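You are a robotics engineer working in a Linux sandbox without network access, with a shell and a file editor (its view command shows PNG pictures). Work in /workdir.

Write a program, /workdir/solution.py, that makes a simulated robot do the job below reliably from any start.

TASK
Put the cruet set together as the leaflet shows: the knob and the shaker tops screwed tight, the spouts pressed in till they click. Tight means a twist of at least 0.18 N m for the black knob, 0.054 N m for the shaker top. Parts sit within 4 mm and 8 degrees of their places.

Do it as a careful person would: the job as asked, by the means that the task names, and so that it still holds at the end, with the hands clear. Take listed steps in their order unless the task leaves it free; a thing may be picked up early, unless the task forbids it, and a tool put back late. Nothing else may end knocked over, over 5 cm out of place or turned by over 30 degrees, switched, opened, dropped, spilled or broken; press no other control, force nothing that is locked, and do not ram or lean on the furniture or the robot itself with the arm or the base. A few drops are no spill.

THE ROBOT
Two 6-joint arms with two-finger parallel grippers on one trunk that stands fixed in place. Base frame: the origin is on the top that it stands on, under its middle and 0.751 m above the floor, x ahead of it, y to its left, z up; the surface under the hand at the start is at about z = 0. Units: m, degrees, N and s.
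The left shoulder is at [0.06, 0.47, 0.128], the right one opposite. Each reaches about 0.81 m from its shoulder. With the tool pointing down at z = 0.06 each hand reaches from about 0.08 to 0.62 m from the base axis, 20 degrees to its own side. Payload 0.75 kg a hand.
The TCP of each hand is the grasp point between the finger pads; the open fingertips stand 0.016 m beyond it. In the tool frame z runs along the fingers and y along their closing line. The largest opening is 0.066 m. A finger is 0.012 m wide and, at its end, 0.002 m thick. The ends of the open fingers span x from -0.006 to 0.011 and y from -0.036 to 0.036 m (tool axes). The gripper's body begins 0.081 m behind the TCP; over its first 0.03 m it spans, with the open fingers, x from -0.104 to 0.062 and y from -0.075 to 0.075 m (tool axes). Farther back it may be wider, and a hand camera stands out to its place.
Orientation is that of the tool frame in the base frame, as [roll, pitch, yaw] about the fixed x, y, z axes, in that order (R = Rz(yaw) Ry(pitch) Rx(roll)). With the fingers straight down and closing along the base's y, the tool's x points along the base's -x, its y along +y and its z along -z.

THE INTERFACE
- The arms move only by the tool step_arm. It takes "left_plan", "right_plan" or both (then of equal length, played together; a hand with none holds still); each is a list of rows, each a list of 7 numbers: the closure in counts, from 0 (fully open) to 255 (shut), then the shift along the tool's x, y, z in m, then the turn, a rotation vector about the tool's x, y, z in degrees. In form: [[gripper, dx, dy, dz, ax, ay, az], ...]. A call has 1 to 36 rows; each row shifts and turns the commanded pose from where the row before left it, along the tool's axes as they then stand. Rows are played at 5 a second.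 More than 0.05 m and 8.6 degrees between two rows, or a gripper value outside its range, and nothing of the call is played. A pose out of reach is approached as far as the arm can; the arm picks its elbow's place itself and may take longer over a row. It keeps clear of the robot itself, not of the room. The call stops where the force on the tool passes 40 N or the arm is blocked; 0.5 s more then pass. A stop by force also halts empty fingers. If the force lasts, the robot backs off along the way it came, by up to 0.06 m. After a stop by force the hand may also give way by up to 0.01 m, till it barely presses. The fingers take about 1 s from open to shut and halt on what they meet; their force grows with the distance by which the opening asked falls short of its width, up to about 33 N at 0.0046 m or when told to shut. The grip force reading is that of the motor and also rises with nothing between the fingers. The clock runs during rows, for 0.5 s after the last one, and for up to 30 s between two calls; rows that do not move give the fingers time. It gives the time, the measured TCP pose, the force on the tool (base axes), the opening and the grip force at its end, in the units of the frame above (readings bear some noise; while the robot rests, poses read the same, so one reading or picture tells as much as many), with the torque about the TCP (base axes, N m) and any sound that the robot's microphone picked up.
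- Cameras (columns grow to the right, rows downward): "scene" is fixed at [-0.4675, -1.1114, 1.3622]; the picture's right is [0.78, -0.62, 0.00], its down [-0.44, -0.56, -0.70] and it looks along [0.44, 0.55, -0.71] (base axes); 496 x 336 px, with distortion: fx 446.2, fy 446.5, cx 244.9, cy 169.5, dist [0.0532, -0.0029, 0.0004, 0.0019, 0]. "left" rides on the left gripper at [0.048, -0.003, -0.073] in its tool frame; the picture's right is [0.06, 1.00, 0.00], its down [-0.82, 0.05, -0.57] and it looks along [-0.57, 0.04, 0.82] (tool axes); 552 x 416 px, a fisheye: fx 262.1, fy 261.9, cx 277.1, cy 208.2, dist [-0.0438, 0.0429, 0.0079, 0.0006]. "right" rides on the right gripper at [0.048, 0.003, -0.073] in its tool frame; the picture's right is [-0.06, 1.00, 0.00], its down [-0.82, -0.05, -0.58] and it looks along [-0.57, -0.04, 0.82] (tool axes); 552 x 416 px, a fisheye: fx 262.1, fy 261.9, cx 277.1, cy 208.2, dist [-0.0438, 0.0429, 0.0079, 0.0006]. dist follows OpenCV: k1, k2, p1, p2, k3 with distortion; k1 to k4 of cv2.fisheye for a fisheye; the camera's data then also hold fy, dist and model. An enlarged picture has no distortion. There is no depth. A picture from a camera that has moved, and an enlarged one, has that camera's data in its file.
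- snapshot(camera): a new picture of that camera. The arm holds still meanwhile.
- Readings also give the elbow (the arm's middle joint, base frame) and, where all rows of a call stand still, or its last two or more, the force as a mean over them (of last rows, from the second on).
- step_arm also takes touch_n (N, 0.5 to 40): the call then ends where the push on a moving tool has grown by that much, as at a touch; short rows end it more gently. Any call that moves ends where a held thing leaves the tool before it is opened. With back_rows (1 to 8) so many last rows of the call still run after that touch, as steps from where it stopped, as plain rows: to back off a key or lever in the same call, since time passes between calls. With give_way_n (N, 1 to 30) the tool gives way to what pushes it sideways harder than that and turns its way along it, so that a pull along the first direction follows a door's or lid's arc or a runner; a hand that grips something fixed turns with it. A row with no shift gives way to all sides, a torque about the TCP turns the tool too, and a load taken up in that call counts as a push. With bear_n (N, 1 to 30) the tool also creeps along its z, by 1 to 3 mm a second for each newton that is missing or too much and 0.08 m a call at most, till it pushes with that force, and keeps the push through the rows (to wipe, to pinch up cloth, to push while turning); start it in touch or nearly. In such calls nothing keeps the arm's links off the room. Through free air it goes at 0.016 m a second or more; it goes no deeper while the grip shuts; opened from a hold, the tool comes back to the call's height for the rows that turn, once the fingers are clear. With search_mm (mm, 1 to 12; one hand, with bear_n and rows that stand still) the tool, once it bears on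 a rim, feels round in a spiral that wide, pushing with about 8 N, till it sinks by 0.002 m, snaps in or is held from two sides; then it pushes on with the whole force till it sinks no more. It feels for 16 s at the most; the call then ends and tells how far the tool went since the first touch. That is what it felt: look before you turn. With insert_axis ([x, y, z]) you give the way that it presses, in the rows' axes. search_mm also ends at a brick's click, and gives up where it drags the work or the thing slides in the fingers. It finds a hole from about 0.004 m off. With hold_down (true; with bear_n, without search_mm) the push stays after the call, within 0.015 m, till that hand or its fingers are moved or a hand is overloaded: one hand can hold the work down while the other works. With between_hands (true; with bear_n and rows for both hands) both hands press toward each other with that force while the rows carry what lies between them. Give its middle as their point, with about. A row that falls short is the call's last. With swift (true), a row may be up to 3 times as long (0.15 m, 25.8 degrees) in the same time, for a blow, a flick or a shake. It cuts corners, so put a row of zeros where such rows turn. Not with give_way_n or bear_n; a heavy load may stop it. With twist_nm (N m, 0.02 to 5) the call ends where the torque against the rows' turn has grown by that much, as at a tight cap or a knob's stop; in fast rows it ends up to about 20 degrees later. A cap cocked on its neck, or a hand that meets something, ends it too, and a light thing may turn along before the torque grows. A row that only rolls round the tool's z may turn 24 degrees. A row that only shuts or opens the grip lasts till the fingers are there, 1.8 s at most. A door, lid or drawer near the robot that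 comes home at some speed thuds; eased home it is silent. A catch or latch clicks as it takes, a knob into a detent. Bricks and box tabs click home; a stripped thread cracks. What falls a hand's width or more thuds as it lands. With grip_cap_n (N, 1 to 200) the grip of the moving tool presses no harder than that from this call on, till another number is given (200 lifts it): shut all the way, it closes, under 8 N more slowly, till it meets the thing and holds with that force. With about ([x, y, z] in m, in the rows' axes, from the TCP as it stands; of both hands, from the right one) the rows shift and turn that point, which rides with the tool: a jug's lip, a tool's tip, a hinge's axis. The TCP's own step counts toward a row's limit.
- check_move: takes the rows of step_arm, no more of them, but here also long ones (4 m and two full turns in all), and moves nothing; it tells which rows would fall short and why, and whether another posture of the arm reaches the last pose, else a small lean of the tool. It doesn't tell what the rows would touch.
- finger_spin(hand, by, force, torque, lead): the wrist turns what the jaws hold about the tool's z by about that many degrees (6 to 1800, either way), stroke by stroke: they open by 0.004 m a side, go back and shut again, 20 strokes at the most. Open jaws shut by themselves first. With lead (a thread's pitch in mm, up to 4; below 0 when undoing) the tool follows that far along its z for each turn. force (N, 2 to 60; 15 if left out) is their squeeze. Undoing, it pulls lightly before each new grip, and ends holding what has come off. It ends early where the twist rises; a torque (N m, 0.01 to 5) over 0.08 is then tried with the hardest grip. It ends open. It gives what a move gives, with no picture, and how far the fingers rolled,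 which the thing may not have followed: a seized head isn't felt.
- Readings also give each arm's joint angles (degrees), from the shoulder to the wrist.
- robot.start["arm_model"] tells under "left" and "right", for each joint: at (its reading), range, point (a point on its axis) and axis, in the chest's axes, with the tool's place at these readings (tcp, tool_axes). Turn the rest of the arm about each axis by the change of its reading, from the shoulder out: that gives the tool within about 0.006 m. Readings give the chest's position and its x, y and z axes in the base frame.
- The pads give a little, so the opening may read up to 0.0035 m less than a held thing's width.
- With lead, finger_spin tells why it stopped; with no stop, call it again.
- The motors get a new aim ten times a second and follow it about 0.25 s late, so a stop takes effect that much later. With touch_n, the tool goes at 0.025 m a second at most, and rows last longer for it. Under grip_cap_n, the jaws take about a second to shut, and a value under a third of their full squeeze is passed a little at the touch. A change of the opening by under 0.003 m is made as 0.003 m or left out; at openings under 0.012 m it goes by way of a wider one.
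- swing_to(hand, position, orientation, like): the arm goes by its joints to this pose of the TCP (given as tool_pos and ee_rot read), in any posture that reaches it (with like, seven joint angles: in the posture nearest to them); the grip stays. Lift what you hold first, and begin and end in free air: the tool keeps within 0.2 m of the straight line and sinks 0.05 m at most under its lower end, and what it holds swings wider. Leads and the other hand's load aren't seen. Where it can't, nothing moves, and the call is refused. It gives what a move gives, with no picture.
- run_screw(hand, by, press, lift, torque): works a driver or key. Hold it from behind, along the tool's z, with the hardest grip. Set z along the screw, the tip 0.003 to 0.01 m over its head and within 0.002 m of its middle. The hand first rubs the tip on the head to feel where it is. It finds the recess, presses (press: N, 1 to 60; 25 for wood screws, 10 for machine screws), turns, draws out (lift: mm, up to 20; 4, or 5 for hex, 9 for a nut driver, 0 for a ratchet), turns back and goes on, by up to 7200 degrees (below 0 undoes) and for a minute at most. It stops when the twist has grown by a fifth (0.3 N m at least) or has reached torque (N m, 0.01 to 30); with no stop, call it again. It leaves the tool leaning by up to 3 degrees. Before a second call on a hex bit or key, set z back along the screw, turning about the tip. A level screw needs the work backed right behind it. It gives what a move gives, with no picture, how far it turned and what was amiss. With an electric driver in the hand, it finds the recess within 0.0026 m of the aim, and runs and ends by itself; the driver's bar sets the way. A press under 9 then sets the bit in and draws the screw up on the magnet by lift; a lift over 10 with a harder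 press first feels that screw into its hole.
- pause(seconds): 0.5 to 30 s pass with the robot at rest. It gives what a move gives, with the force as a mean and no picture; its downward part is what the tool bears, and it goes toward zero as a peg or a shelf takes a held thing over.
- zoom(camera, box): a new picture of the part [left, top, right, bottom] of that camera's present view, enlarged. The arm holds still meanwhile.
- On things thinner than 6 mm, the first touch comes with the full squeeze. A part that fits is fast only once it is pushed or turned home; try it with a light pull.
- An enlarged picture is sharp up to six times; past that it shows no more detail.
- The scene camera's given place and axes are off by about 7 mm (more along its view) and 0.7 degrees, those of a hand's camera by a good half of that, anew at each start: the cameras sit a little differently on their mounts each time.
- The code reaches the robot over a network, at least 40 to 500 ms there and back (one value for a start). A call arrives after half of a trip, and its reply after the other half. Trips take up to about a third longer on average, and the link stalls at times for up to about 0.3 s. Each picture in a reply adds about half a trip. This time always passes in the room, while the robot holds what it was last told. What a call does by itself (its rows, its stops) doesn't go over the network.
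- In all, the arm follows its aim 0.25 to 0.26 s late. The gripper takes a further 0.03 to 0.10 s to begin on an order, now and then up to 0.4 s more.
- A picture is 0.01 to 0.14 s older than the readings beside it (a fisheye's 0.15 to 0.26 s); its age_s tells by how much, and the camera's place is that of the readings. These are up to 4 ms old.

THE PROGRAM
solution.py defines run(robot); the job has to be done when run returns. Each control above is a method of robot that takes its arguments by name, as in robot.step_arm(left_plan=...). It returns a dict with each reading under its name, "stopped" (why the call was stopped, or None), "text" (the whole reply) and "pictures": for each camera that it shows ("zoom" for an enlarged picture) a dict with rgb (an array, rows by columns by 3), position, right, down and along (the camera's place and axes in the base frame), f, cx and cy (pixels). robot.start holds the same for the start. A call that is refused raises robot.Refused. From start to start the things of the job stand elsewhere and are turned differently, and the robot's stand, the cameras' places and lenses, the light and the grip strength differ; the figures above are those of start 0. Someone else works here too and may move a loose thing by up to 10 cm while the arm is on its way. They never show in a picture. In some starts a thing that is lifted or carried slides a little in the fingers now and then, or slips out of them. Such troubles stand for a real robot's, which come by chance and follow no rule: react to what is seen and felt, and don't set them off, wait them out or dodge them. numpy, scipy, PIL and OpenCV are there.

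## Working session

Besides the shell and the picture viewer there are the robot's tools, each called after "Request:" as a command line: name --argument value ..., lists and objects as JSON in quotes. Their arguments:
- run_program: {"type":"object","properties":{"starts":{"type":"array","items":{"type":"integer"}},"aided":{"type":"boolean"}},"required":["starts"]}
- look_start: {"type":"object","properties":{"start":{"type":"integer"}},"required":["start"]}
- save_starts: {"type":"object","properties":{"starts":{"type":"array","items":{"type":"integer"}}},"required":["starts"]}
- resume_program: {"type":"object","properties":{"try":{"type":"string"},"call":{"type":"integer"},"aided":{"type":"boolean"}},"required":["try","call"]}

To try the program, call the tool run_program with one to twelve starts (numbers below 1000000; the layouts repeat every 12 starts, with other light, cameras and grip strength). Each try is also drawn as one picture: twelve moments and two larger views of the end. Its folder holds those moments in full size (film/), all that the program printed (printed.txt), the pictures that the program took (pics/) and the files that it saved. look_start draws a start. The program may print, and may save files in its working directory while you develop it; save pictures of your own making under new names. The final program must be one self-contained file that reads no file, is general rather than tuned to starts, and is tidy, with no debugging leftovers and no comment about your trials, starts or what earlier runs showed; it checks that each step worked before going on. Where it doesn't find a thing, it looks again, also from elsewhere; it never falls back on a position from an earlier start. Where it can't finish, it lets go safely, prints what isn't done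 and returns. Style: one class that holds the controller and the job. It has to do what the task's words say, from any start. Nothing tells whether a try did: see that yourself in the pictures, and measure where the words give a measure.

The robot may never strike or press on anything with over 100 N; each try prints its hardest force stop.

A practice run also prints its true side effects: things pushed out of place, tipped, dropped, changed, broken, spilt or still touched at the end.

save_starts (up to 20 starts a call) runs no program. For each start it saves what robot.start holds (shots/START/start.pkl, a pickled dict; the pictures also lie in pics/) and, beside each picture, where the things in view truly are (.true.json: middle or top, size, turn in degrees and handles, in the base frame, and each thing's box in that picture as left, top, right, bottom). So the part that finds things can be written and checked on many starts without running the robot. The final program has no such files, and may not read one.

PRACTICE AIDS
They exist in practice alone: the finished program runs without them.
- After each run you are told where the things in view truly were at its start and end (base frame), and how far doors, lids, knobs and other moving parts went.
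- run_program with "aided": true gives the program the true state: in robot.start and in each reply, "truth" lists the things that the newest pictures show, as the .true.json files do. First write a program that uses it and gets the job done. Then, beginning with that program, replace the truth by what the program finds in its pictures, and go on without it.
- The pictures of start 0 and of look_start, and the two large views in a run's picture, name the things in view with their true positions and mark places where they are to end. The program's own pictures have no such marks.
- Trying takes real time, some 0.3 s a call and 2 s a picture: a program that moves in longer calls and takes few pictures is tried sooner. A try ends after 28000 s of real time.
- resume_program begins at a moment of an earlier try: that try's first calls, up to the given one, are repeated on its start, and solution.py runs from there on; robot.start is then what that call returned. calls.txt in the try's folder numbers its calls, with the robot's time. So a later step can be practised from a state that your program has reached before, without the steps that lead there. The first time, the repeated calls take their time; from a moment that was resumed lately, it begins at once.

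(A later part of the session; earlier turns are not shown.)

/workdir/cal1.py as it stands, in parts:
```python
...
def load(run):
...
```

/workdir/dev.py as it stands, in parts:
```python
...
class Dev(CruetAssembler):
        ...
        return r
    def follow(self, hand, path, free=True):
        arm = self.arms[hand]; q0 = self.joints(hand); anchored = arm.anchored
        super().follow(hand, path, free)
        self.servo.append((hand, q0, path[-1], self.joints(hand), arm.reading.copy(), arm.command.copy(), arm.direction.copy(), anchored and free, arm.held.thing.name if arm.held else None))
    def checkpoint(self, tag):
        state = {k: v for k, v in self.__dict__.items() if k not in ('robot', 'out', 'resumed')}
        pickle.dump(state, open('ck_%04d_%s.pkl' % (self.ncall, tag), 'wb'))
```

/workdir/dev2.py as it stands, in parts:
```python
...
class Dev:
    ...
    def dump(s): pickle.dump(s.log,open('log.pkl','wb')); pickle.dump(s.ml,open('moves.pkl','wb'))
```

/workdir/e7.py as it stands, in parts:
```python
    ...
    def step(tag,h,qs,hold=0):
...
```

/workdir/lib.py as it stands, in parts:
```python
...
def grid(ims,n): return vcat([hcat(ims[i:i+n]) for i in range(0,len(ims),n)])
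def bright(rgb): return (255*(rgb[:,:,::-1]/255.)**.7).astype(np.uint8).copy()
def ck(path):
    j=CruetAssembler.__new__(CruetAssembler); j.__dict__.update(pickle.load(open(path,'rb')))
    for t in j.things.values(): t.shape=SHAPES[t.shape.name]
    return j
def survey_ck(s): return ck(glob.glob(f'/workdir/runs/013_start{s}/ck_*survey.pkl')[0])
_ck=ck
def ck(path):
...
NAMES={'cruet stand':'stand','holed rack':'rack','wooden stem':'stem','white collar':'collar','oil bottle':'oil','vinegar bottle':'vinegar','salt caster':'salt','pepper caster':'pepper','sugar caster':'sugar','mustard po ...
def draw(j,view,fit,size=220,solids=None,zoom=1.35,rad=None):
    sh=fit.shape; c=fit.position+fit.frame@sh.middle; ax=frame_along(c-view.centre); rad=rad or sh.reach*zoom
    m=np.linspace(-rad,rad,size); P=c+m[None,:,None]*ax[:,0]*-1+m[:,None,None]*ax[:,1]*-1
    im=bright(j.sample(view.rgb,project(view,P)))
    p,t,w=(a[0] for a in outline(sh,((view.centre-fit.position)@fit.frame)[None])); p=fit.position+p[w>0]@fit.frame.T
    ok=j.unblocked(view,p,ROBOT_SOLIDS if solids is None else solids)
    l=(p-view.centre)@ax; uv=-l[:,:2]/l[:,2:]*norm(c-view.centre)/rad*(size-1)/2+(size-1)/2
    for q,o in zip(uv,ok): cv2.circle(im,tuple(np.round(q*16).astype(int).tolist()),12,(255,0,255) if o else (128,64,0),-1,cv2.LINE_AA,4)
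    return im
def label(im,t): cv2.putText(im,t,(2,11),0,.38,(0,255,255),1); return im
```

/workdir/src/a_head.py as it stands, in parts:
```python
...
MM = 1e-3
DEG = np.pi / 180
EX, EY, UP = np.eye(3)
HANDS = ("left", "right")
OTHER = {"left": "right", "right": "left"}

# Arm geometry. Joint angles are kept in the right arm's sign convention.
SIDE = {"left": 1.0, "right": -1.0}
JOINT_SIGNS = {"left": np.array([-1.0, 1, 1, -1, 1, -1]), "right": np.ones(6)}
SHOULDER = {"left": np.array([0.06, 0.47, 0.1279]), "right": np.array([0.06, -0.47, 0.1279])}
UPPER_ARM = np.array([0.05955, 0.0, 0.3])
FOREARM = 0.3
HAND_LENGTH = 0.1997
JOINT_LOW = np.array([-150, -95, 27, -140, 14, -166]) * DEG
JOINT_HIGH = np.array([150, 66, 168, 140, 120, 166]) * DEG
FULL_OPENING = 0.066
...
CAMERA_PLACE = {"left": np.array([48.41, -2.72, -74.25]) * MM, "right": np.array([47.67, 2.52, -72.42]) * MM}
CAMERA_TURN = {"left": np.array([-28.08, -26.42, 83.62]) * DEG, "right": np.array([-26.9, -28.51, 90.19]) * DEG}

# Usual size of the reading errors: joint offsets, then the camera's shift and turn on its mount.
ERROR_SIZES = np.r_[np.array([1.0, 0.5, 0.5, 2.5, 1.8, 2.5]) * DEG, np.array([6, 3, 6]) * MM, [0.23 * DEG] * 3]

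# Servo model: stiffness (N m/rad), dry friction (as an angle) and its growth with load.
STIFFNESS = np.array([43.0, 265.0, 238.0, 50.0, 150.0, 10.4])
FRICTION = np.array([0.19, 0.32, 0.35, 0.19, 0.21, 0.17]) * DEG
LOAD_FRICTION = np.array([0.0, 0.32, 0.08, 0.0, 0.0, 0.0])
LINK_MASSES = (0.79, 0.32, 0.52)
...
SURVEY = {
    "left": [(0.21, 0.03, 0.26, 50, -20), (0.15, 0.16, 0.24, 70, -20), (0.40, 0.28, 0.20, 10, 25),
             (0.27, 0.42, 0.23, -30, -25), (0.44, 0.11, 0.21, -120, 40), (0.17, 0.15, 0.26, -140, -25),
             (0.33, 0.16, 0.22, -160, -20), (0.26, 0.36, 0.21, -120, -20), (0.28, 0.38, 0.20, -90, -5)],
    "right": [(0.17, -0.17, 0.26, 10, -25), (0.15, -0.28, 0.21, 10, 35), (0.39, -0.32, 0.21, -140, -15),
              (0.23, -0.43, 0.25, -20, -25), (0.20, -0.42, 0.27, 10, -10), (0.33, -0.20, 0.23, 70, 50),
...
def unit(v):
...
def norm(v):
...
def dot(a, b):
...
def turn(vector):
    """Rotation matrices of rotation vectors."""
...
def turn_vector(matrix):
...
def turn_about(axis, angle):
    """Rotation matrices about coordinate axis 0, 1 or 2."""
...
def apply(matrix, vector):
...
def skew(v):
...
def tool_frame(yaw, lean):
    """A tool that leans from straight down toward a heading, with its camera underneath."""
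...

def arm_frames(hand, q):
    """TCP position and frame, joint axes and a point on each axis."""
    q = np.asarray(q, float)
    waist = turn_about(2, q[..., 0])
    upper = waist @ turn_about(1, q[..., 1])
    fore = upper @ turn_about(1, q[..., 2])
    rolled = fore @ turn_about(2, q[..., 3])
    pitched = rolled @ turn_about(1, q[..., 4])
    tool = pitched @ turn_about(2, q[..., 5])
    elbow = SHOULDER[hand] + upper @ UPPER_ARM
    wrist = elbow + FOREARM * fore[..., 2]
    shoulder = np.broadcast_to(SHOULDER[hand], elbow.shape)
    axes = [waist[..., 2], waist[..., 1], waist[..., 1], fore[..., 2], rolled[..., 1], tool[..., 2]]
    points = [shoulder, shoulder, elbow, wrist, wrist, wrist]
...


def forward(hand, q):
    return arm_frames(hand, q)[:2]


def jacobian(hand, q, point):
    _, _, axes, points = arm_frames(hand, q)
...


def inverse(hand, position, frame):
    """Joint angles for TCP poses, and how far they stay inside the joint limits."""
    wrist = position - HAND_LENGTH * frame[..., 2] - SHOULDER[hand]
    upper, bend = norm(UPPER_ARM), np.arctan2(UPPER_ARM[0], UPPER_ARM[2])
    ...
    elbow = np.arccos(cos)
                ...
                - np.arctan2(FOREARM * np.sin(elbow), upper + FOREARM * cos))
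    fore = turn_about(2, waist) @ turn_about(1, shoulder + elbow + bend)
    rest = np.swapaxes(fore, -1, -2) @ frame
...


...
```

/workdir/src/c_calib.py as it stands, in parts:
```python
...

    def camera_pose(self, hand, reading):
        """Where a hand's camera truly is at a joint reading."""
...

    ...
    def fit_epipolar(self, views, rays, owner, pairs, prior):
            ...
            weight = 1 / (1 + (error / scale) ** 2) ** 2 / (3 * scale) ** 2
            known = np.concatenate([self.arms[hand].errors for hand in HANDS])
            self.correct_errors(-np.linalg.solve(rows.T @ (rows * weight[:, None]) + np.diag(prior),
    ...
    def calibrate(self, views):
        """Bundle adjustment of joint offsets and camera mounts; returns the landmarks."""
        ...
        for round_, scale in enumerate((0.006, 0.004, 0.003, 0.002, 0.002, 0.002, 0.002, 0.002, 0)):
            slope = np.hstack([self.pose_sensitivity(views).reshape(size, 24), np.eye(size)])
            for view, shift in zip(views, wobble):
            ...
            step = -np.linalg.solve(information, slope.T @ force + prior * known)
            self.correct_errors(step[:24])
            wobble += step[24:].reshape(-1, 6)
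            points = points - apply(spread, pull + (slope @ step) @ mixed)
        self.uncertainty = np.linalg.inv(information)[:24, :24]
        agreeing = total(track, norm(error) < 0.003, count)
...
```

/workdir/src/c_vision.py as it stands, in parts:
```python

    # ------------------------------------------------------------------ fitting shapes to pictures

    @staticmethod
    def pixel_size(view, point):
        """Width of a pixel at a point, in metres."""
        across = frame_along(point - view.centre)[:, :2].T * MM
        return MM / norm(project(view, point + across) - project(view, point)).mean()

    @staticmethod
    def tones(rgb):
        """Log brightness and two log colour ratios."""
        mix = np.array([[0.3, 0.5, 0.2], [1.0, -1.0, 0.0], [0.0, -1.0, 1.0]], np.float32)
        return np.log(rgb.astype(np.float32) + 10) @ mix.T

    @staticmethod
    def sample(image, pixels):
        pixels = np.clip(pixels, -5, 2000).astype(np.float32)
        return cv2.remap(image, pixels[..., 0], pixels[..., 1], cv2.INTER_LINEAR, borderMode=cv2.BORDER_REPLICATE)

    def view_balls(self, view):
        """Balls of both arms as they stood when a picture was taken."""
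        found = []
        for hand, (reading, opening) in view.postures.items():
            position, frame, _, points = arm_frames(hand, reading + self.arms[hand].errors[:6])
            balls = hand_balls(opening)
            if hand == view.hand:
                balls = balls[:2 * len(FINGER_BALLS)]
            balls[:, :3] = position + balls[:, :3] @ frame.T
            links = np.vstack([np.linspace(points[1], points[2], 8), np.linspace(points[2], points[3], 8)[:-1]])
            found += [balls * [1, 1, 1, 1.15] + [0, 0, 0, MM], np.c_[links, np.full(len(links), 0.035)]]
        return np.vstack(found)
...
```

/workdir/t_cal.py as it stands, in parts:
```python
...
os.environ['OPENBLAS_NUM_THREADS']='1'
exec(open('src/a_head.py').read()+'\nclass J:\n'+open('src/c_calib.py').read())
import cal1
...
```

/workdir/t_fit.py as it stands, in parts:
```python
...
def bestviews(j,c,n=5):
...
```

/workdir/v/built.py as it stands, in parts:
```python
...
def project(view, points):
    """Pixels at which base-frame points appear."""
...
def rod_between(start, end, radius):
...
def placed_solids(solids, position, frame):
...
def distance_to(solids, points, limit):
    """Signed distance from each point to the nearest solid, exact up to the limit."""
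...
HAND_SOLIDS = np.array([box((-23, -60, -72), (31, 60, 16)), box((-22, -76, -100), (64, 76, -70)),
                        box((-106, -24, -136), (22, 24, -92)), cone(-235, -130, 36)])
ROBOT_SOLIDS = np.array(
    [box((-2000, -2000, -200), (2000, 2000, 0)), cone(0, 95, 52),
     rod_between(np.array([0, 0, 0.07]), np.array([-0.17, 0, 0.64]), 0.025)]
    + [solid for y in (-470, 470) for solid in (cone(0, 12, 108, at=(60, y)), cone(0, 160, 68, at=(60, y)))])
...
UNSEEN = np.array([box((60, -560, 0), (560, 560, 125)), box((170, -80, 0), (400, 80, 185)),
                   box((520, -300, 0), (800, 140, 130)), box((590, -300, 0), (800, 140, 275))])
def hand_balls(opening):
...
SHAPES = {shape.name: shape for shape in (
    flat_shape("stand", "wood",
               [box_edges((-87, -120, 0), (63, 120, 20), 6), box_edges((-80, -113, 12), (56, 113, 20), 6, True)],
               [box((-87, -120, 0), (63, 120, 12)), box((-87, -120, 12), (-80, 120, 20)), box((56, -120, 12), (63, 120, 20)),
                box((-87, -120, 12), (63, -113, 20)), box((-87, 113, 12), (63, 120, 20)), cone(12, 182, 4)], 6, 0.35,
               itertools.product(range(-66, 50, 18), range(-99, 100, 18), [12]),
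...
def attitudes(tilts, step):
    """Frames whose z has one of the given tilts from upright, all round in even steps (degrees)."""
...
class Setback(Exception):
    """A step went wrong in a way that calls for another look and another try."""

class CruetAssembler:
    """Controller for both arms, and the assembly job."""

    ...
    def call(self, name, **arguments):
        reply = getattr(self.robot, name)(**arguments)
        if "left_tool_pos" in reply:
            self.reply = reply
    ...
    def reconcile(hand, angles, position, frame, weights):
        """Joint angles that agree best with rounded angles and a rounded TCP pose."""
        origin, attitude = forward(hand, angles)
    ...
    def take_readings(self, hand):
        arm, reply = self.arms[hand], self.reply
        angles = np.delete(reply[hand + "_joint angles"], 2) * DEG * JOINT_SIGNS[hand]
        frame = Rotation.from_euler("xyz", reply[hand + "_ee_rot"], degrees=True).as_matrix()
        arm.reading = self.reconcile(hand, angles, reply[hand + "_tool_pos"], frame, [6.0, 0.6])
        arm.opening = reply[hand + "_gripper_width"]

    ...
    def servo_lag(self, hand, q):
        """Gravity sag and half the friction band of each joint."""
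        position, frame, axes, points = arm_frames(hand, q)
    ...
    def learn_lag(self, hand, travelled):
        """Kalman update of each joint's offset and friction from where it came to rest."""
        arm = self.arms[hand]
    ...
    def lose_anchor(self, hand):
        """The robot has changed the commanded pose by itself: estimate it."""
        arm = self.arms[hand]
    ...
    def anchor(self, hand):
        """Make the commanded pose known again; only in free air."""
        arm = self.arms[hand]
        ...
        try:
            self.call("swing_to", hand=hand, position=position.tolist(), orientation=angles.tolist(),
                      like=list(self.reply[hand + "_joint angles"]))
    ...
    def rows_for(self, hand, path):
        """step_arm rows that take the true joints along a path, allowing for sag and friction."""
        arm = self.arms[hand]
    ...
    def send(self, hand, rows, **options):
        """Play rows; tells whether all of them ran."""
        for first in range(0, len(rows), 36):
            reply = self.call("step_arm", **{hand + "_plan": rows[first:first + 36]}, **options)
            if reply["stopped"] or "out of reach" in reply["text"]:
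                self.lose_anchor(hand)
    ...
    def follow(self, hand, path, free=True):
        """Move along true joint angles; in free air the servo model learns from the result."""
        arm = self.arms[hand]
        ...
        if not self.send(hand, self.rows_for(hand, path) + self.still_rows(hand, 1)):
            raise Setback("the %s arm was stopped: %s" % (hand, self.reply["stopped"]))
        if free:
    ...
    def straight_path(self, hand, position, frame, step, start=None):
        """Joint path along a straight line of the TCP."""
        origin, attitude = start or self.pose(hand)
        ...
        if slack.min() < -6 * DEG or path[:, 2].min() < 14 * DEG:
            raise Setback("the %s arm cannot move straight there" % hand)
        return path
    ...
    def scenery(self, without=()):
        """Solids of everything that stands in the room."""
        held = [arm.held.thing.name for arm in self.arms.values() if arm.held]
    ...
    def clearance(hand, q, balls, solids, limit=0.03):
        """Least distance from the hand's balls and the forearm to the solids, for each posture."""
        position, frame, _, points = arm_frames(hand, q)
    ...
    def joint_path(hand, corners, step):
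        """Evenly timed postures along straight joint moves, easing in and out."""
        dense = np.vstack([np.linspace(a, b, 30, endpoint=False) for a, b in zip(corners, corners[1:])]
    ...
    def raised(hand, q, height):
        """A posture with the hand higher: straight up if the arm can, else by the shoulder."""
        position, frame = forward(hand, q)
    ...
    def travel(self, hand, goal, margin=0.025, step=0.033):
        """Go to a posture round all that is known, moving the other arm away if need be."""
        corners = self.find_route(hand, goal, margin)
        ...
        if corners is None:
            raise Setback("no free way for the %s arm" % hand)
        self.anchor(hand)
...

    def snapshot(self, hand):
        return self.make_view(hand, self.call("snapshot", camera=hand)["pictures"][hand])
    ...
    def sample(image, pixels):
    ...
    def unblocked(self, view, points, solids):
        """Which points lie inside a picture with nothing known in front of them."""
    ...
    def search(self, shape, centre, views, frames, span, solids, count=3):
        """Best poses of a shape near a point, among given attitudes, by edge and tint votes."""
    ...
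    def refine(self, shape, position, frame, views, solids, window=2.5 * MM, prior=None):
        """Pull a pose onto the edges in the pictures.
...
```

```bash
cd /workdir && cp -r src src_old && python3 - <<'EOF'
import re
p='src/a_head.py'; s=open(p).read()
s=s.replace('''OTHER = {"left": "right", "right": "left"}
''','')
s=s.replace('''SHOULDER = {"left": np.array([0.06, 0.47, 0.1279]), "right": np.array([0.06, -0.47, 0.1279])}
''','''NOMINAL = {hand: Record(shoulder=np.array([0.06, 0.47 * SIDE[hand], 0.1279]), tilt=np.eye(3)) for hand in HANDS}
''')
s=s.replace('''# Usual size of the reading errors: joint offsets, then the camera's shift and turn on its mount.
ERROR_SIZES = np.r_[np.array([1.0, 0.5, 0.5, 2.5, 1.8, 2.5]) * DEG, np.array([6, 3, 6]) * MM, [0.23 * DEG] * 3]
''','''# Usual size of an arm's errors: joint offsets, shift and turn of its camera, shift and tilt of its base.
ERROR_SIZES = np.r_[np.array([1.0, 0.5, 0.5, 2.5, 1.8, 2.5]) * DEG, np.array([6, 3, 6]) * MM, [0.23 * DEG] * 3,
                    np.array([3, 1.5, 2]) * MM, np.array([0.15, 0.6]) * DEG]
''')
s=s.replace('def arm_frames(hand, q)','def arm_frames(arm, q)').replace('waist = turn_about(2, q[..., 0])','waist = arm.tilt @ turn_about(2, q[..., 0])')
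s=s.replace('def forward(hand, q)','def forward(arm, q)').replace('arm_frames(hand, q)','arm_frames(arm, q)').replace('def jacobian(hand,','def jacobian(arm,').replace('def inverse(hand,','def inverse(arm,')
s=s.replace('wrist = position - HAND_LENGTH * frame[..., 2] - SHOULDER[hand]','wrist = (position - HAND_LENGTH * frame[..., 2] - arm.shoulder) @ arm.tilt')
s=s.replace('SHOULDER[hand]','arm.shoulder').replace('fore = turn_about(2, waist) @','fore = arm.tilt @ turn_about(2, waist) @')
open(p,'w').write(s)
EOF
cat > src/b_motion.py <<'EOF'


class Setback(Exception):
    """A step went wrong in a way that calls for another look and another try."""


class CruetAssembler:
    """Controller for both arms, and the assembly job."""

    def __init__(self, robot):
        self.robot = robot
        self.reply = robot.start
        self.random = np.random.default_rng(0)
        self.things = {}
        self.fixtures = []
        self.views = []
        self.arms = [Record(name=hand, nominal=NOMINAL[hand], mount=(CAMERA_PLACE[hand], turn(CAMERA_TURN[hand])),
                            drift=np.zeros((6, 2)), doubt=np.tile(np.diag([(0.3 * DEG) ** 2, 0.1]), (6, 1, 1)),
                            closure=0, held=None) for hand in HANDS]
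        for arm, other in zip(self.arms, self.arms[::-1]):
            arm.other = other
            self.set_errors(arm, np.zeros(len(ERROR_SIZES)))
            self.take_readings(arm)
            self.lose_anchor(arm)
        for arm in self.arms:
            arm.lens = self.make_view(arm, robot.start["pictures"][arm.name])

    # ------------------------------------------------------------------ readings

    def call(self, name, **arguments):
        reply = getattr(self.robot, name)(**arguments)
        if "left_tool_pos" in reply:
            self.reply = reply
            for arm in self.arms:
                self.take_readings(arm)
        return reply

    @staticmethod
    def reconcile(arm, angles, position, frame, weights):
        """Joint angles that agree best with rounded angles and a rounded TCP pose."""
        origin, attitude = forward(arm.nominal, angles)
        weights = np.repeat(weights, 3)
        gap = np.r_[position - origin, turn_vector(frame @ attitude.T)]
        rows = np.vstack([jacobian(arm.nominal, angles, origin) * weights[:, None], np.eye(6)])
        return angles + np.linalg.lstsq(rows, np.r_[gap * weights, np.zeros(6)], rcond=None)[0]

    def take_readings(self, arm):
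        hand, reply = arm.name, self.reply
        angles = np.delete(reply[hand + "_joint angles"], 2) * DEG * JOINT_SIGNS[hand]
        frame = Rotation.from_euler("xyz", reply[hand + "_ee_rot"], degrees=True).as_matrix()
        arm.reading = self.reconcile(arm, angles, reply[hand + "_tool_pos"], frame, [6.0, 0.6])
        arm.opening = reply[hand + "_gripper_width"]

    @staticmethod
    def joints(arm):
        return arm.reading + arm.errors[:6]

    def pose(self, arm):
        return forward(arm, self.joints(arm))

    # ------------------------------------------------------------------ servoing

    @staticmethod
    def servo_lag(arm, q):
        """Gravity sag and half the friction band of each joint."""
        position, frame, axes, points = arm_frames(arm, q)
        masses = LINK_MASSES + (arm.held.thing.shape.mass if arm.held else 0,)
        centres = (points[2], points[3], points[3] + 0.1 * frame[:, 2], position)
        torque = sum(-9.81 * mass * np.cross(axes, centre - points)[:, 2] * (np.arange(6) < carriers)
                     for mass, centre, carriers in zip(masses, centres, (2, 3, 6, 6)))
        sag = torque / STIFFNESS
        return sag, FRICTION + LOAD_FRICTION * abs(sag)

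    def command_for(self, arm, reading):
        sag, band = self.servo_lag(arm, reading)
        return reading - sag - arm.drift[:, 0] + arm.direction * band * (1 + arm.drift[:, 1])

    def learn_lag(self, arm, travelled):
        """Kalman update of each joint's offset and friction from where it came to rest."""
        surprise = self.command_for(arm, arm.reading) - arm.command
        row = np.stack([np.ones(6), -arm.direction * self.servo_lag(arm, arm.reading)[1]], 1)
        arm.doubt[:, 0, 0] += (0.25 * DEG) ** 2 * min(1.0, 0.08 + travelled / (15 * DEG))
        spread = apply(arm.doubt, row)
        gain = spread / (dot(row, spread) + (0.13 * DEG) ** 2)[:, None]
        arm.drift += gain * np.clip(surprise, -DEG, DEG)[:, None]
        arm.drift[:, 1] = np.clip(arm.drift[:, 1], -0.7, 1.0)
        arm.doubt -= gain[:, :, None] * spread[:, None, :]

    def lose_anchor(self, arm):
        """The robot has changed the commanded pose by itself: estimate it."""
        arm.direction = np.zeros(6)
        arm.command = self.command_for(arm, arm.reading)
        arm.anchored = False

    def anchor(self, arm):
        """Make the commanded pose known again; only in free air."""
        if arm.anchored:
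            return
        position, frame = forward(arm.nominal, arm.command)
        angles = Rotation.from_matrix(frame).as_euler("xyz", degrees=True)
        try:
            self.call("swing_to", hand=arm.name, position=position.tolist(), orientation=angles.tolist(),
                      like=list(self.reply[arm.name + "_joint angles"]))
        except self.robot.Refused:
            return
        arm.anchored = True
        arm.drift[:, 0] = 0
        arm.doubt[:, 0, 0] = (0.3 * DEG) ** 2

    def rows_for(self, arm, path):
        """step_arm rows that take the true joints along a path, allowing for sag and friction."""
        rows, expected = [], arm.reading
        for q in path:
            move = q - arm.errors[:6] - expected
            moving = abs(move) > 0.05 * DEG
            arm.direction = np.where(moving, np.sign(move), arm.direction)
            expected = expected + move * moving
            command = self.command_for(arm, expected)
            for pieces in itertools.count(1):
                positions, frames = forward(arm.nominal, np.linspace(arm.command, command, pieces + 1))
                back = np.swapaxes(frames[:-1], 1, 2)
                shifts, turns = apply(back, np.diff(positions, axis=0)), turn_vector(back @ frames[1:]) / DEG
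                if norm(shifts).max() < 0.049 and norm(turns).max() < 8.5:
                    break
            rows += [[arm.closure] + row for row in np.hstack([shifts, turns]).tolist()]
            arm.command = command
        return rows

    def send(self, arm, rows, **options):
        """Play rows; tells whether all of them ran."""
        for first in range(0, len(rows), 36):
            reply = self.call("step_arm", **{arm.name + "_plan": rows[first:first + 36]}, **options)
            if reply["stopped"] or "out of reach" in reply["text"]:
                self.lose_anchor(arm)
                return False
        return True

    @staticmethod
    def still_rows(arm, count):
        return [[arm.closure] + [0.0] * 6] * count

    def follow(self, arm, path, free=True):
        """Move along true joint angles; in free air the servo model learns from the result."""
        start = arm.reading
        if not self.send(arm, self.rows_for(arm, path) + self.still_rows(arm, 1)):
            raise Setback("the %s arm was stopped: %s" % (arm.name, self.reply["stopped"]))
        if free:
            self.learn_lag(arm, abs(arm.reading - start)[:5].max())

    def straight_path(self, arm, position, frame, step, start=None):
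        """Joint path along a straight line of the TCP."""
        origin, attitude = start or self.pose(arm)
        twist = turn_vector(frame @ attitude.T)
        count = int(max(norm(position - origin) / step, norm(twist) / (5 * DEG))) + 1
        share = np.arange(1, count + 1)[:, None] / count
        path, slack = inverse(arm, origin + share * (position - origin), turn(share * twist) @ attitude)
        if slack.min() < -6 * DEG or path[:, 2].min() < 14 * DEG:
            raise Setback("the %s arm cannot move straight there" % arm.name)
        return path

    def move_straight(self, arm, position, frame=None, step=0.012, free=True):
        frame = self.pose(arm)[1] if frame is None else frame
        self.follow(arm, self.straight_path(arm, position, frame, step), free)

    def set_opening(self, arm, width, **options):
        arm.closure = int(round(255 * np.clip(1 - width / FULL_OPENING, 0, 1)))
        return self.send(arm, self.still_rows(arm, 2), **options)

    # ------------------------------------------------------------------ obstacles and paths

    def scenery(self, without=()):
        """Solids of everything that stands in the room."""
        held = [arm.held.thing.name for arm in self.arms if arm.held]
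        things = [placed_solids(thing.shape.solids, thing.position, thing.frame)
                  for name, thing in self.things.items() if name not in without and name not in held]
        return np.vstack([ROBOT_SOLIDS] + self.fixtures + things)

    def arm_solids(self, arm):
        position, frame, _, points = arm_frames(arm, self.joints(arm))
        solids = [placed_solids(HAND_SOLIDS, position, frame),
                  rod_between(points[1], points[2], 0.05), rod_between(points[2], points[3], 0.04)]
        if arm.held:
            solids.append(placed_solids(arm.held.thing.shape.solids, position + frame @ arm.held.position,
                                        frame @ arm.held.frame))
        return np.vstack(solids)

    def obstacles(self, arm, without=()):
        return np.vstack([self.scenery(without), self.arm_solids(arm.other)])

    @staticmethod
    def load_balls(held):
        balls = held.thing.shape.balls.copy()
        balls[:, :3] = held.position + balls[:, :3] @ held.frame.T
        return balls

    def moving_balls(self, arm):
        balls = hand_balls(arm.opening)
        return np.vstack([balls, self.load_balls(arm.held)]) if arm.held else balls

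    @staticmethod
    def clearance(arm, q, balls, solids, limit=0.03):
        """Least distance from the hand's balls and the forearm to the solids, for each posture."""
        position, frame, _, points = arm_frames(arm, q)
        centres = position[..., None, :] + balls[:, :3] @ np.swapaxes(frame, -1, -2)
        gaps = np.full(centres.shape[:-1], float(limit))
        for group in (balls[:, 3] <= 0.016, balls[:, 3] > 0.016):
            if group.any():
                radii = balls[group, 3]
                gaps[..., group] = distance_to(solids, centres[..., group, :], limit + radii.max()) - radii
        elbow, wrist = points[..., 2:3, :], points[..., 3:4, :]
        forearm = wrist + np.linspace(0.15, 1, 6)[:, None] * (elbow - wrist)
        forearm_gap = distance_to(solids, forearm, limit + 0.035) - 0.035
        bulky = (balls[:, 2] > -0.13) & (balls[:, 3] > 0.012)
        offset, back = centres[..., bulky, :] - wrist, unit(elbow - wrist)
        own_gap = norm(offset - np.maximum(dot(offset, back), 0)[..., None] * back) - balls[bulky, 3] - 0.02
        return np.minimum(np.concatenate([gaps, forearm_gap, 3 * own_gap], -1).min(-1), limit)

    @staticmethod
    def joint_path(arm, corners, step):
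        """Evenly timed postures along straight joint moves, easing in and out."""
        dense = np.vstack([np.linspace(a, b, 30, endpoint=False) for a, b in zip(corners, corners[1:])]
                          + [corners[-1]])
        positions, frames = forward(arm, dense)
        turned = norm(turn_vector(np.swapaxes(frames[:-1], 1, 2) @ frames[1:]))
        effort = np.maximum.reduce([norm(np.diff(positions, axis=0)), turned * 0.25,
                                    abs(np.diff(dense, axis=0)).max(1) * 0.2])
        way = np.r_[0, np.cumsum(effort + 1e-9)]
        speeds = np.r_[0.5, np.ones(int(way[-1] / step)), 0.6, 0.25]
        marks = np.cumsum(speeds) / speeds.sum() * way[-1]
        return np.stack([np.interp(marks, way, column) for column in dense.T], 1)

    @staticmethod
    def raised(arm, q, height):
        """A posture with the hand higher: straight up if the arm can, else by the shoulder."""
        position, frame = forward(arm, q)
        lifted, slack = inverse(arm, position + height * UP, frame)
        if slack > 0 and abs(lifted - q).max() < 70 * DEG:
            return lifted
        reach = max(norm((position - arm.shoulder)[:2]), 0.25)
        return np.maximum(q - np.eye(6)[1] * height / reach, JOINT_LOW)

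    def find_route(self, arm, goal, margin):
        start, balls, solids = self.joints(arm), self.moving_balls(arm), self.obstacles(arm)
        ends = self.clearance(arm, np.array([start, goal]), balls, solids, margin)
        tips = forward(arm, np.array([start, goal]))[0]

        def is_free(corners):
            path = self.joint_path(arm, corners, 0.012)
            away = np.maximum(norm(forward(arm, path)[0][:, None] - tips), 0.1 * norm(path[:, None] - [start, goal]))
            needed = np.minimum((ends - 1.5 * MM + 0.15 * away).min(1), margin - 1e-6)
            return (self.clearance(arm, path, balls, solids, margin) >= needed).all()

        heights = sorted(itertools.product((0, 0.05, 0.11, 0.19), repeat=2), key=sum)
        for up, down in heights:
            corners = [start, self.raised(arm, start, up) if up else start,
                       self.raised(arm, goal, down) if down else goal, goal]
            if is_free(corners):
                return corners
        for _ in range(120):
            up, down = self.random.uniform(0.02, 0.15, 2)
            middle = start + self.random.uniform(0.2, 0.8, 6) * (goal - start)
            middle = self.raised(arm, middle + self.random.normal(0, 12 * DEG, 6), self.random.uniform(0.05, 0.25))
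            corners = [start, self.raised(arm, start, up), np.clip(middle, JOINT_LOW, JOINT_HIGH),
                       self.raised(arm, goal, down), goal]
            if is_free(corners):
                return corners
        return None

    @staticmethod
    def rest_posture(arm):
        side = SIDE[arm.name]
        return inverse(arm, np.array([0.3, 0.42 * side, 0.3]), tool_frame(-0.7 * side, 0.15))[0]

    def travel(self, arm, goal, margin=0.025, step=0.033):
        """Go to a posture round all that is known, moving the other arm away if need be."""
        corners = self.find_route(arm, goal, margin)
        if corners is None:
            aside = self.find_route(arm.other, self.rest_posture(arm.other), margin)
            if aside is not None:
                self.anchor(arm.other)
                self.follow(arm.other, self.joint_path(arm.other, aside, step))
            corners = self.find_route(arm, goal, margin) or self.find_route(arm, goal, margin / 2)
        if corners is None:
            raise Setback("no free way for the %s arm" % arm.name)
        self.anchor(arm)
        self.follow(arm, self.joint_path(arm, corners, step))

    # ------------------------------------------------------------------ pictures

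    @staticmethod
    def picture_frame(picture):
        left, _, right = np.linalg.svd(np.array([picture["right"], picture["down"], picture["along"]]).T)
        return left @ right

    def make_view(self, arm, picture):
        place, attitude = arm.mount
        frame = self.picture_frame(picture) @ attitude.T
        reading = self.reconcile(arm, arm.reading, picture["position"] - frame @ place, frame, [8.0, 3.0])
        view = Record(arm=arm, rgb=picture["rgb"], size=picture["rgb"].shape[1::-1], reading=reading,
                      focal=np.array([picture["f"], picture.get("fy", picture["f"])]),
                      middle=np.array([picture["cx"], picture["cy"]]),
                      dist=np.r_[picture["dist"][::-1], 1] if picture.get("model") == "fisheye" else None,
                      postures=[(each, each.reading, each.opening) for each in self.arms])
        view.centre, view.frame = self.camera_pose(arm, view.reading)
        return view

    def snapshot(self, arm):
        return self.make_view(arm, self.call("snapshot", camera=arm.name)["pictures"][arm.name])

EOF
python3 - <<'EOF'
p='/workdir/src/c_calib.py'; s=open(p).read()
a=s.index('    def camera_pose'); b=s.index('    @staticmethod\n    def features')
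s=s[:a]+'''    @staticmethod
    def set_errors(arm, errors):
        arm.errors = errors
        arm.shoulder, arm.tilt = arm.nominal.shoulder + errors[12:15], turn(np.r_[errors[15:], 0])

    @staticmethod
    def camera_pose(arm, reading):
        """Where a hand's camera truly is at a joint reading."""
        position, frame = forward(arm, reading + arm.errors[:6])
        return position + frame @ (arm.mount[0] + arm.errors[6:9]), frame @ arm.mount[1] @ turn(arm.errors[9:12])

    def pose_sensitivity(self, views):
        """Refresh the views' poses; return their derivative by both arms' error terms."""
        slope = np.zeros((len(views), 6, 2, len(ERROR_SIZES)))
        for block, view in zip(slope, views):
            arm, own = view.arm, block[:, HANDS.index(view.arm.name)]
            view.centre, view.frame = self.camera_pose(arm, view.reading)
            q = view.reading + arm.errors[:6]
            own[:, :6] = jacobian(arm, q, view.centre)
            own[:3, 6:9], own[3:, 9:12] = forward(arm, q)[1], view.frame
            own[:3, 12:15], own[:, 15:] = np.eye(3), np.vstack([skew(arm.shoulder - view.centre), np.eye(3)])[:, :2]
        return slope.reshape(len(views), 6, -1)

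    def correct_errors(self, step):
        for arm, part in zip(self.arms, step.reshape(2, -1)):
            self.set_errors(arm, arm.errors + part)

'''+s[b:]
s=s.replace('[self.arms[hand].errors for hand in HANDS]','[arm.errors for arm in self.arms]').replace('reshape(size, 24)','reshape(size, -1)')
s=s.replace('step[:24]','step[:-size]').replace('step[24:]','step[-size:]').replace('[:24, :24]','[:-size, :-size]')
open(p,'w').write(s)
p='/workdir/src/c_vision.py'; s=open(p).read()
s=s.replace('''for hand, (reading, opening) in view.postures.items():
            position, frame, _, points = arm_frames(hand, reading + self.arms[hand].errors[:6])''','''for arm, reading, opening in view.postures:
            position, frame, _, points = arm_frames(arm, reading + arm.errors[:6])''').replace('if hand == view.hand:','if arm is view.arm:').replace('''    def view_balls(self, view):''','''    @staticmethod
    def view_balls(view):''')
open(p,'w').write(s)
EOF
cat > src/d_survey.py <<'EOF'

    def survey(self):
        """Photograph the table from all round and calibrate both arms on the pictures."""
        self.fixtures = [UNSEEN]
        for arm in self.arms:
            start = self.joints(arm)
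            self.follow(arm, self.joint_path(arm, [start, self.raised(arm, start, 0.06)], 0.03))
            self.lose_anchor(arm)
        self.travel(self.arms[1], self.rest_posture(self.arms[1]), 0.035)
        for arm in self.arms:
            for *position, yaw, lean in SURVEY[arm.name]:
                self.travel(arm, inverse(arm, np.array(position), tool_frame(yaw * DEG, lean * DEG))[0], 0.035)
                self.views.append(self.snapshot(arm))
            self.travel(arm, self.rest_posture(arm), 0.035)
        return self.calibrate(self.views)
EOF
python3 - <<'EOF'
p='/workdir/dev.py'; s=open(p).read()
a=s.index('    def follow'); b=s.index('    def checkpoint')
s=s[:a]+s[b:]
open(p,'w').write(s)
p='/workdir/lib.py'; s=open(p).read()
a=s.index('def ck(path)'); b=s.index("NAMES=")
s=s[:a]+'''def ck(path):
    j=CruetAssembler.__new__(CruetAssembler); j.__dict__.update(pickle.load(open(path,'rb')))
    for t in j.things.values(): t.shape=SHAPES[t.shape.name]
    return j
def survey_ck(s): return ck(f'/workdir/sv/{s}.pkl')
'''+s[b:]
open(p,'w').write(s)
EOF
mkdir -p sv; cat > conv.py <<'EOF'
from lib import *
for s in range(12):
    j=ck(glob.glob(f'/workdir/runs/013_start{s}/ck_*survey.pkl')[0]); A=j.arms; j.arms=[A[h] for h in HANDS]
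    for h,a in A.items():
        a.name=h;a.nominal=NOMINAL[h];a.other=A['left' if h=='right' else 'right']; j.set_errors(a,np.zeros(17))
    for v in j.views+[a.lens for a in j.arms]:
        v.arm=A[v.hand]; del v.hand; v.size=v.rgb.shape[1::-1]; v.postures=[(A[h],r,o) for h,(r,o) in v.postures.items()]
    j.pose_sensitivity(j.views); j.marks=j.calibrate(j.views); j.servo=[]
    pickle.dump(j.__dict__,open(f'sv/{s}.pkl','wb'))
    print(s,len(j.marks),*[np.r_[a.errors[12:15]/MM,a.errors[15:]/DEG] for a in j.arms])
EOF
timeout 500 python3 conv.py
```

```text
0 264 [ 0.22  0.83 -0.44 -0.    0.12] [-0.22 -0.83 -1.37 -0.09  0.79]
1 226 [ 0.52 -0.06  0.07  0.01  0.49] [-0.52  0.06 -0.53  0.04  0.42]
2 224 [-0.03 -0.83  0.72  0.14 -0.04] [ 0.03  0.83  0.18 -0.04  0.26]
3 291 [ 1.02  0.95 -1.62 -0.16  0.27] [-1.02 -0.95 -0.2  -0.01  0.55]
4 284 [ 0.06 -0.77 -1.03  0.08  0.02] [-0.06  0.77 -1.18  0.07 -0.06]
5 216 [ 0.33  0.17 -2.77 -0.17  0.76] [-0.33 -0.17 -0.67  0.09 -0.23]
6 318 [-0.29 -0.55 -0.78 -0.07  0.47] [ 0.29  0.55 -0.73 -0.03  0.18]
7 260 [ 0.02  2.66 -0.3   0.07  0.36] [-0.02 -2.66 -1.86 -0.14 -0.21]
8 294 [-0.7   0.51 -0.31  0.04 -0.06] [ 0.7  -0.51  0.16  0.1   0.12]
9 376 [-0.95 -1.61  0.66  0.09  0.13] [ 0.95  1.61 -0.49 -0.08  0.14]
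10 234 [ 0.54 -0.62 -0.39  0.01 -0.5 ] [-0.54  0.62 -0.27 -0.02  0.29]
11 322 [ 0.15 -1.88  0.42  0.14  0.04] [-0.15  1.88 -0.37 -0.12  0.28]
```

```bash
cd /workdir && cat > t_cal2.py <<'EOF'
from t_fit import *
def errs(j,names=('rack','stem','oil','vinegar','salt','pepper','sugar','knob','pot','liner','collar')):
    E=[]
    for n,L in j.truth.items():
      for t in L:
        sh=SHAPES[NAMES[n]]; c=np.array(t['centre'])
        if sh.name not in names or t['tilt']!=0: continue
        V=bestviews(j,c)
        if not sh.turned:
            F=turn_about(2,(t['yaw']+90)*DEG); P=[(c-F@sh.middle,F)]
        else: P=j.search(sh,c,V,attitudes([0],12),.012,ROBOT_SOLIDS,2)
        f=max((j.refine(sh,p,F,V,ROBOT_SOLIDS) for p,F in P),key=lambda f:f.support)
        E.append((sh.name,c,f.position+f.frame@sh.middle-c,f.support))
    return E
if __name__=='__main__':
  R={}
  for s in range(12):
    j=survey_ck(s); E=errs(j)
    C=np.array([e[1] for e in E if e[0]!='rack']);D=np.array([e[2] for e in E if e[0]!='rack'])
    A=np.zeros((len(C),2,4));A[:,0,0]=A[:,1,1]=1;A[:,0,2]=-C[:,1];A[:,1,2]=C[:,0]-.3;A[:,0,3]=C[:,0]-.3;A[:,1,3]=C[:,1]
    w=np.ones(len(C))
    for it in range(6):
        x=np.linalg.lstsq((A*w[:,None,None]).reshape(-1,4),(D[:,:2]*w[:,None]).ravel(),rcond=None)[0]; r=D[:,:2]-A@x; w=1/np.sqrt(1+(norm(r)/.0005)**2)
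    print(s,'shift',x[:2]/MM,'yaw %.2f scale%% %.2f'%(x[2]/DEG,x[3]*100),'res',norm(r)/MM,'z',np.median(D[:,2])/MM)
    np.save(f'sv/{s}_sim.npy',x)
    for e in E: R.setdefault(e[0],[]).append(e[2][2]-np.median(D[:,2]))
  for k,v in R.items(): print(k,np.array(v)/MM)
EOF
timeout 550 python3 t_cal2.py
```

```text
0 shift [-2.73 -0.62] yaw 0.01 scale% -0.05 res [0.48 0.2  0.45 0.21 1.03 0.27 0.51] z -0.8966616685908008
1 shift [2.86 2.13] yaw 0.33 scale% -0.01 res [0.36 0.26 0.71 0.73 0.29 1.41 0.19 0.4  0.8  2.08] z -0.358106768582906
2 shift [-0.38  1.87] yaw 0.30 scale% 0.21 res [0.35 0.42 0.37 0.42 1.24 0.12 1.63 0.1  0.62] z -0.0011920168982906126
3 shift [4.61 3.72] yaw 0.86 scale% 0.06 res [0.17 0.28 0.26 0.2  0.67 1.73 0.63 0.25 0.59] z 0.1724612920371571
4 shift [-3.78  0.67] yaw 0.17 scale% 0.13 res [0.31 0.31 1.24 1.09 0.08 0.14 0.18 0.49] z -0.10407906624150791
5 shift [4.03 0.89] yaw 0.22 scale% 0.07 res [0.13 0.07 0.56 1.   0.2  0.17 0.37] z -1.8677307698379135
6 shift [ 4.08 -2.08] yaw -0.44 scale% -0.00 res [0.27 0.35 0.71 0.12 0.33 0.84 0.43 1.26 1.01] z 0.08296660596694358
7 shift [5.94 7.43] yaw 1.02 scale% 0.10 res [0.57 0.36 0.77 0.15 1.04 0.51 0.59 0.66 0.81] z -0.8873975141224996
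8 shift [1.08 1.71] yaw -0.07 scale% 0.01 res [0.34 0.33 0.38 0.71 1.   0.56 1.57 0.65 0.55] z -1.238659109530256
9 shift [ 2.82 -0.5 ] yaw -0.13 scale% 0.49 res [0.05 0.38 0.33 0.37 0.08 1.29 0.08 0.27] z -1.1322554135246508
10 shift [-4.43  3.15] yaw 0.52 scale% 0.21 res [0.2  0.67 0.6  1.65 0.48 0.26 0.65 1.36] z -1.012752759082268
11 shift [5.85 0.15] yaw -0.08 scale% 0.23 res [0.26 0.2  0.47 0.72 0.65 1.02 1.12 0.64 0.14] z -1.019995345897199
rack [-1.88 -0.88 -1.78 -2.34 -1.44 -1.27 -1.69  1.69 -1.6  -0.29 -0.95 -1.17]
stem [ 0.    0.6  -0.78 -0.65 -0.42  0.   -0.95 -0.34  0.    0.76 -0.56 -0.02]
collar [ 0.32  1.19  0.    0.02 -0.    0.    0.    0.77  1.21  0.57  0.74]
oil [-1.44 -2.1   1.37  0.   -0.07  0.09  0.56 -0.29 -0.94  2.66  0.27]
salt [ 0.5  -0.27  0.18 -0.28  0.    0.43 -0.51  0.23  1.47]
pepper [-2.11 -2.37 -2.25 -4.11 -3.27 -1.56 -1.85 -2.96 -2.2   0.42  0.33 -0.7 ]
liner [0.81 2.34 0.6  0.46 0.15 1.82 1.62 1.31 1.18 2.34]
knob [-1.45 -2.72 -1.44 -2.33 -1.58 -1.15 -2.47 -1.28 -0.42 -2.61  0.  ]
vinegar [ 0.55  0.54  0.94  0.38 -2.42 -0.91 -2.35]
sugar [-2.09 -1.23  1.54  1.31 -1.54 -2.12 -2.1  -0.83 -0.33 -0.21]
pot [0.27 2.58 0.88 1.44 1.33 0.48 1.52 0.75 1.93]
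```

```bash
cd /workdir && cat > t_fit2.py <<'EOF'
from t_fit import *
def to_cal(s,c):
    x=np.load(f'/workdir/sv/{s}_sim.npy'); c=np.array(c,float)
    return c+[x[0]-x[2]*c[1]+x[3]*(c[0]-.3),x[1]+x[2]*(c[0]-.3)+x[3]*c[1],-.0006]
if __name__=='__main__':
  for s in map(int,sys.argv[1:]):
    j=survey_ck(s); out=[]
    for n,L in j.truth.items():
      for t in L:
        sh=SHAPES[NAMES[n]]; c=to_cal(s,t['centre']); V=bestviews(j,c)
        if not sh.turned:
            F=turn_about(2,(t['yaw']+90)*DEG); P=[(c-F@sh.middle,F)]
        else: P=j.search(sh,c,V,attitudes([0] if t['tilt']==0 else [t['tilt'],180-t['tilt']],12),.003,ROBOT_SOLIDS)
        f=max((j.refine(sh,p,F,V,ROBOT_SOLIDS) for p,F in P),key=lambda f:f.support)
        out.append((sh.name,f.position,f.frame,f.support,t))
    pickle.dump(out,open(f'sv/{s}_fits.pkl','wb'))
EOF
(timeout 550 python3 t_fit2.py 0 1 2 3 4 5 &  timeout 550 python3 t_fit2.py 6 7 8 9 10 11; wait)
cat > t_ortho.py <<'EOF'
from lib import *
def ortho(j,z=.01,step=.0012):
    xs=np.arange(.52,.08,-step); ys=np.arange(.52,-.52,-step)
    P=np.stack([*np.meshgrid(xs,ys,indexing='ij'),np.full((len(xs),len(ys)),z)],-1)
    best=np.zeros(P.shape[:2]); im=np.zeros(P.shape,np.uint8)
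    for v in j.views:
        d=P-v.centre; w=-d[...,2]**3/norm(d)**5
        ok=j.unblocked(v,P[::4,::4].reshape(-1,3),ROBOT_SOLIDS[:1]).reshape(P[::4,::4].shape[:2]); ok=cv2.erode(np.kron(ok,np.ones((4,4))).astype(np.uint8),np.ones((9,9)))[:len(xs),:len(ys)]
        w=w*ok; c=j.sample(v.rgb,project(v,P)); m=w>best; im[m]=c[m]; best=np.maximum(best,w)
    return im
if __name__=='__main__':
    cv2.imwrite('v/m.png',grid([label(bright(ortho(survey_ck(int(s)))),s) for s in sys.argv[1:]],2))
EOF
timeout 300 python3 t_ortho.py 0 2 4 6 9 11
```

```text
(no output)
```

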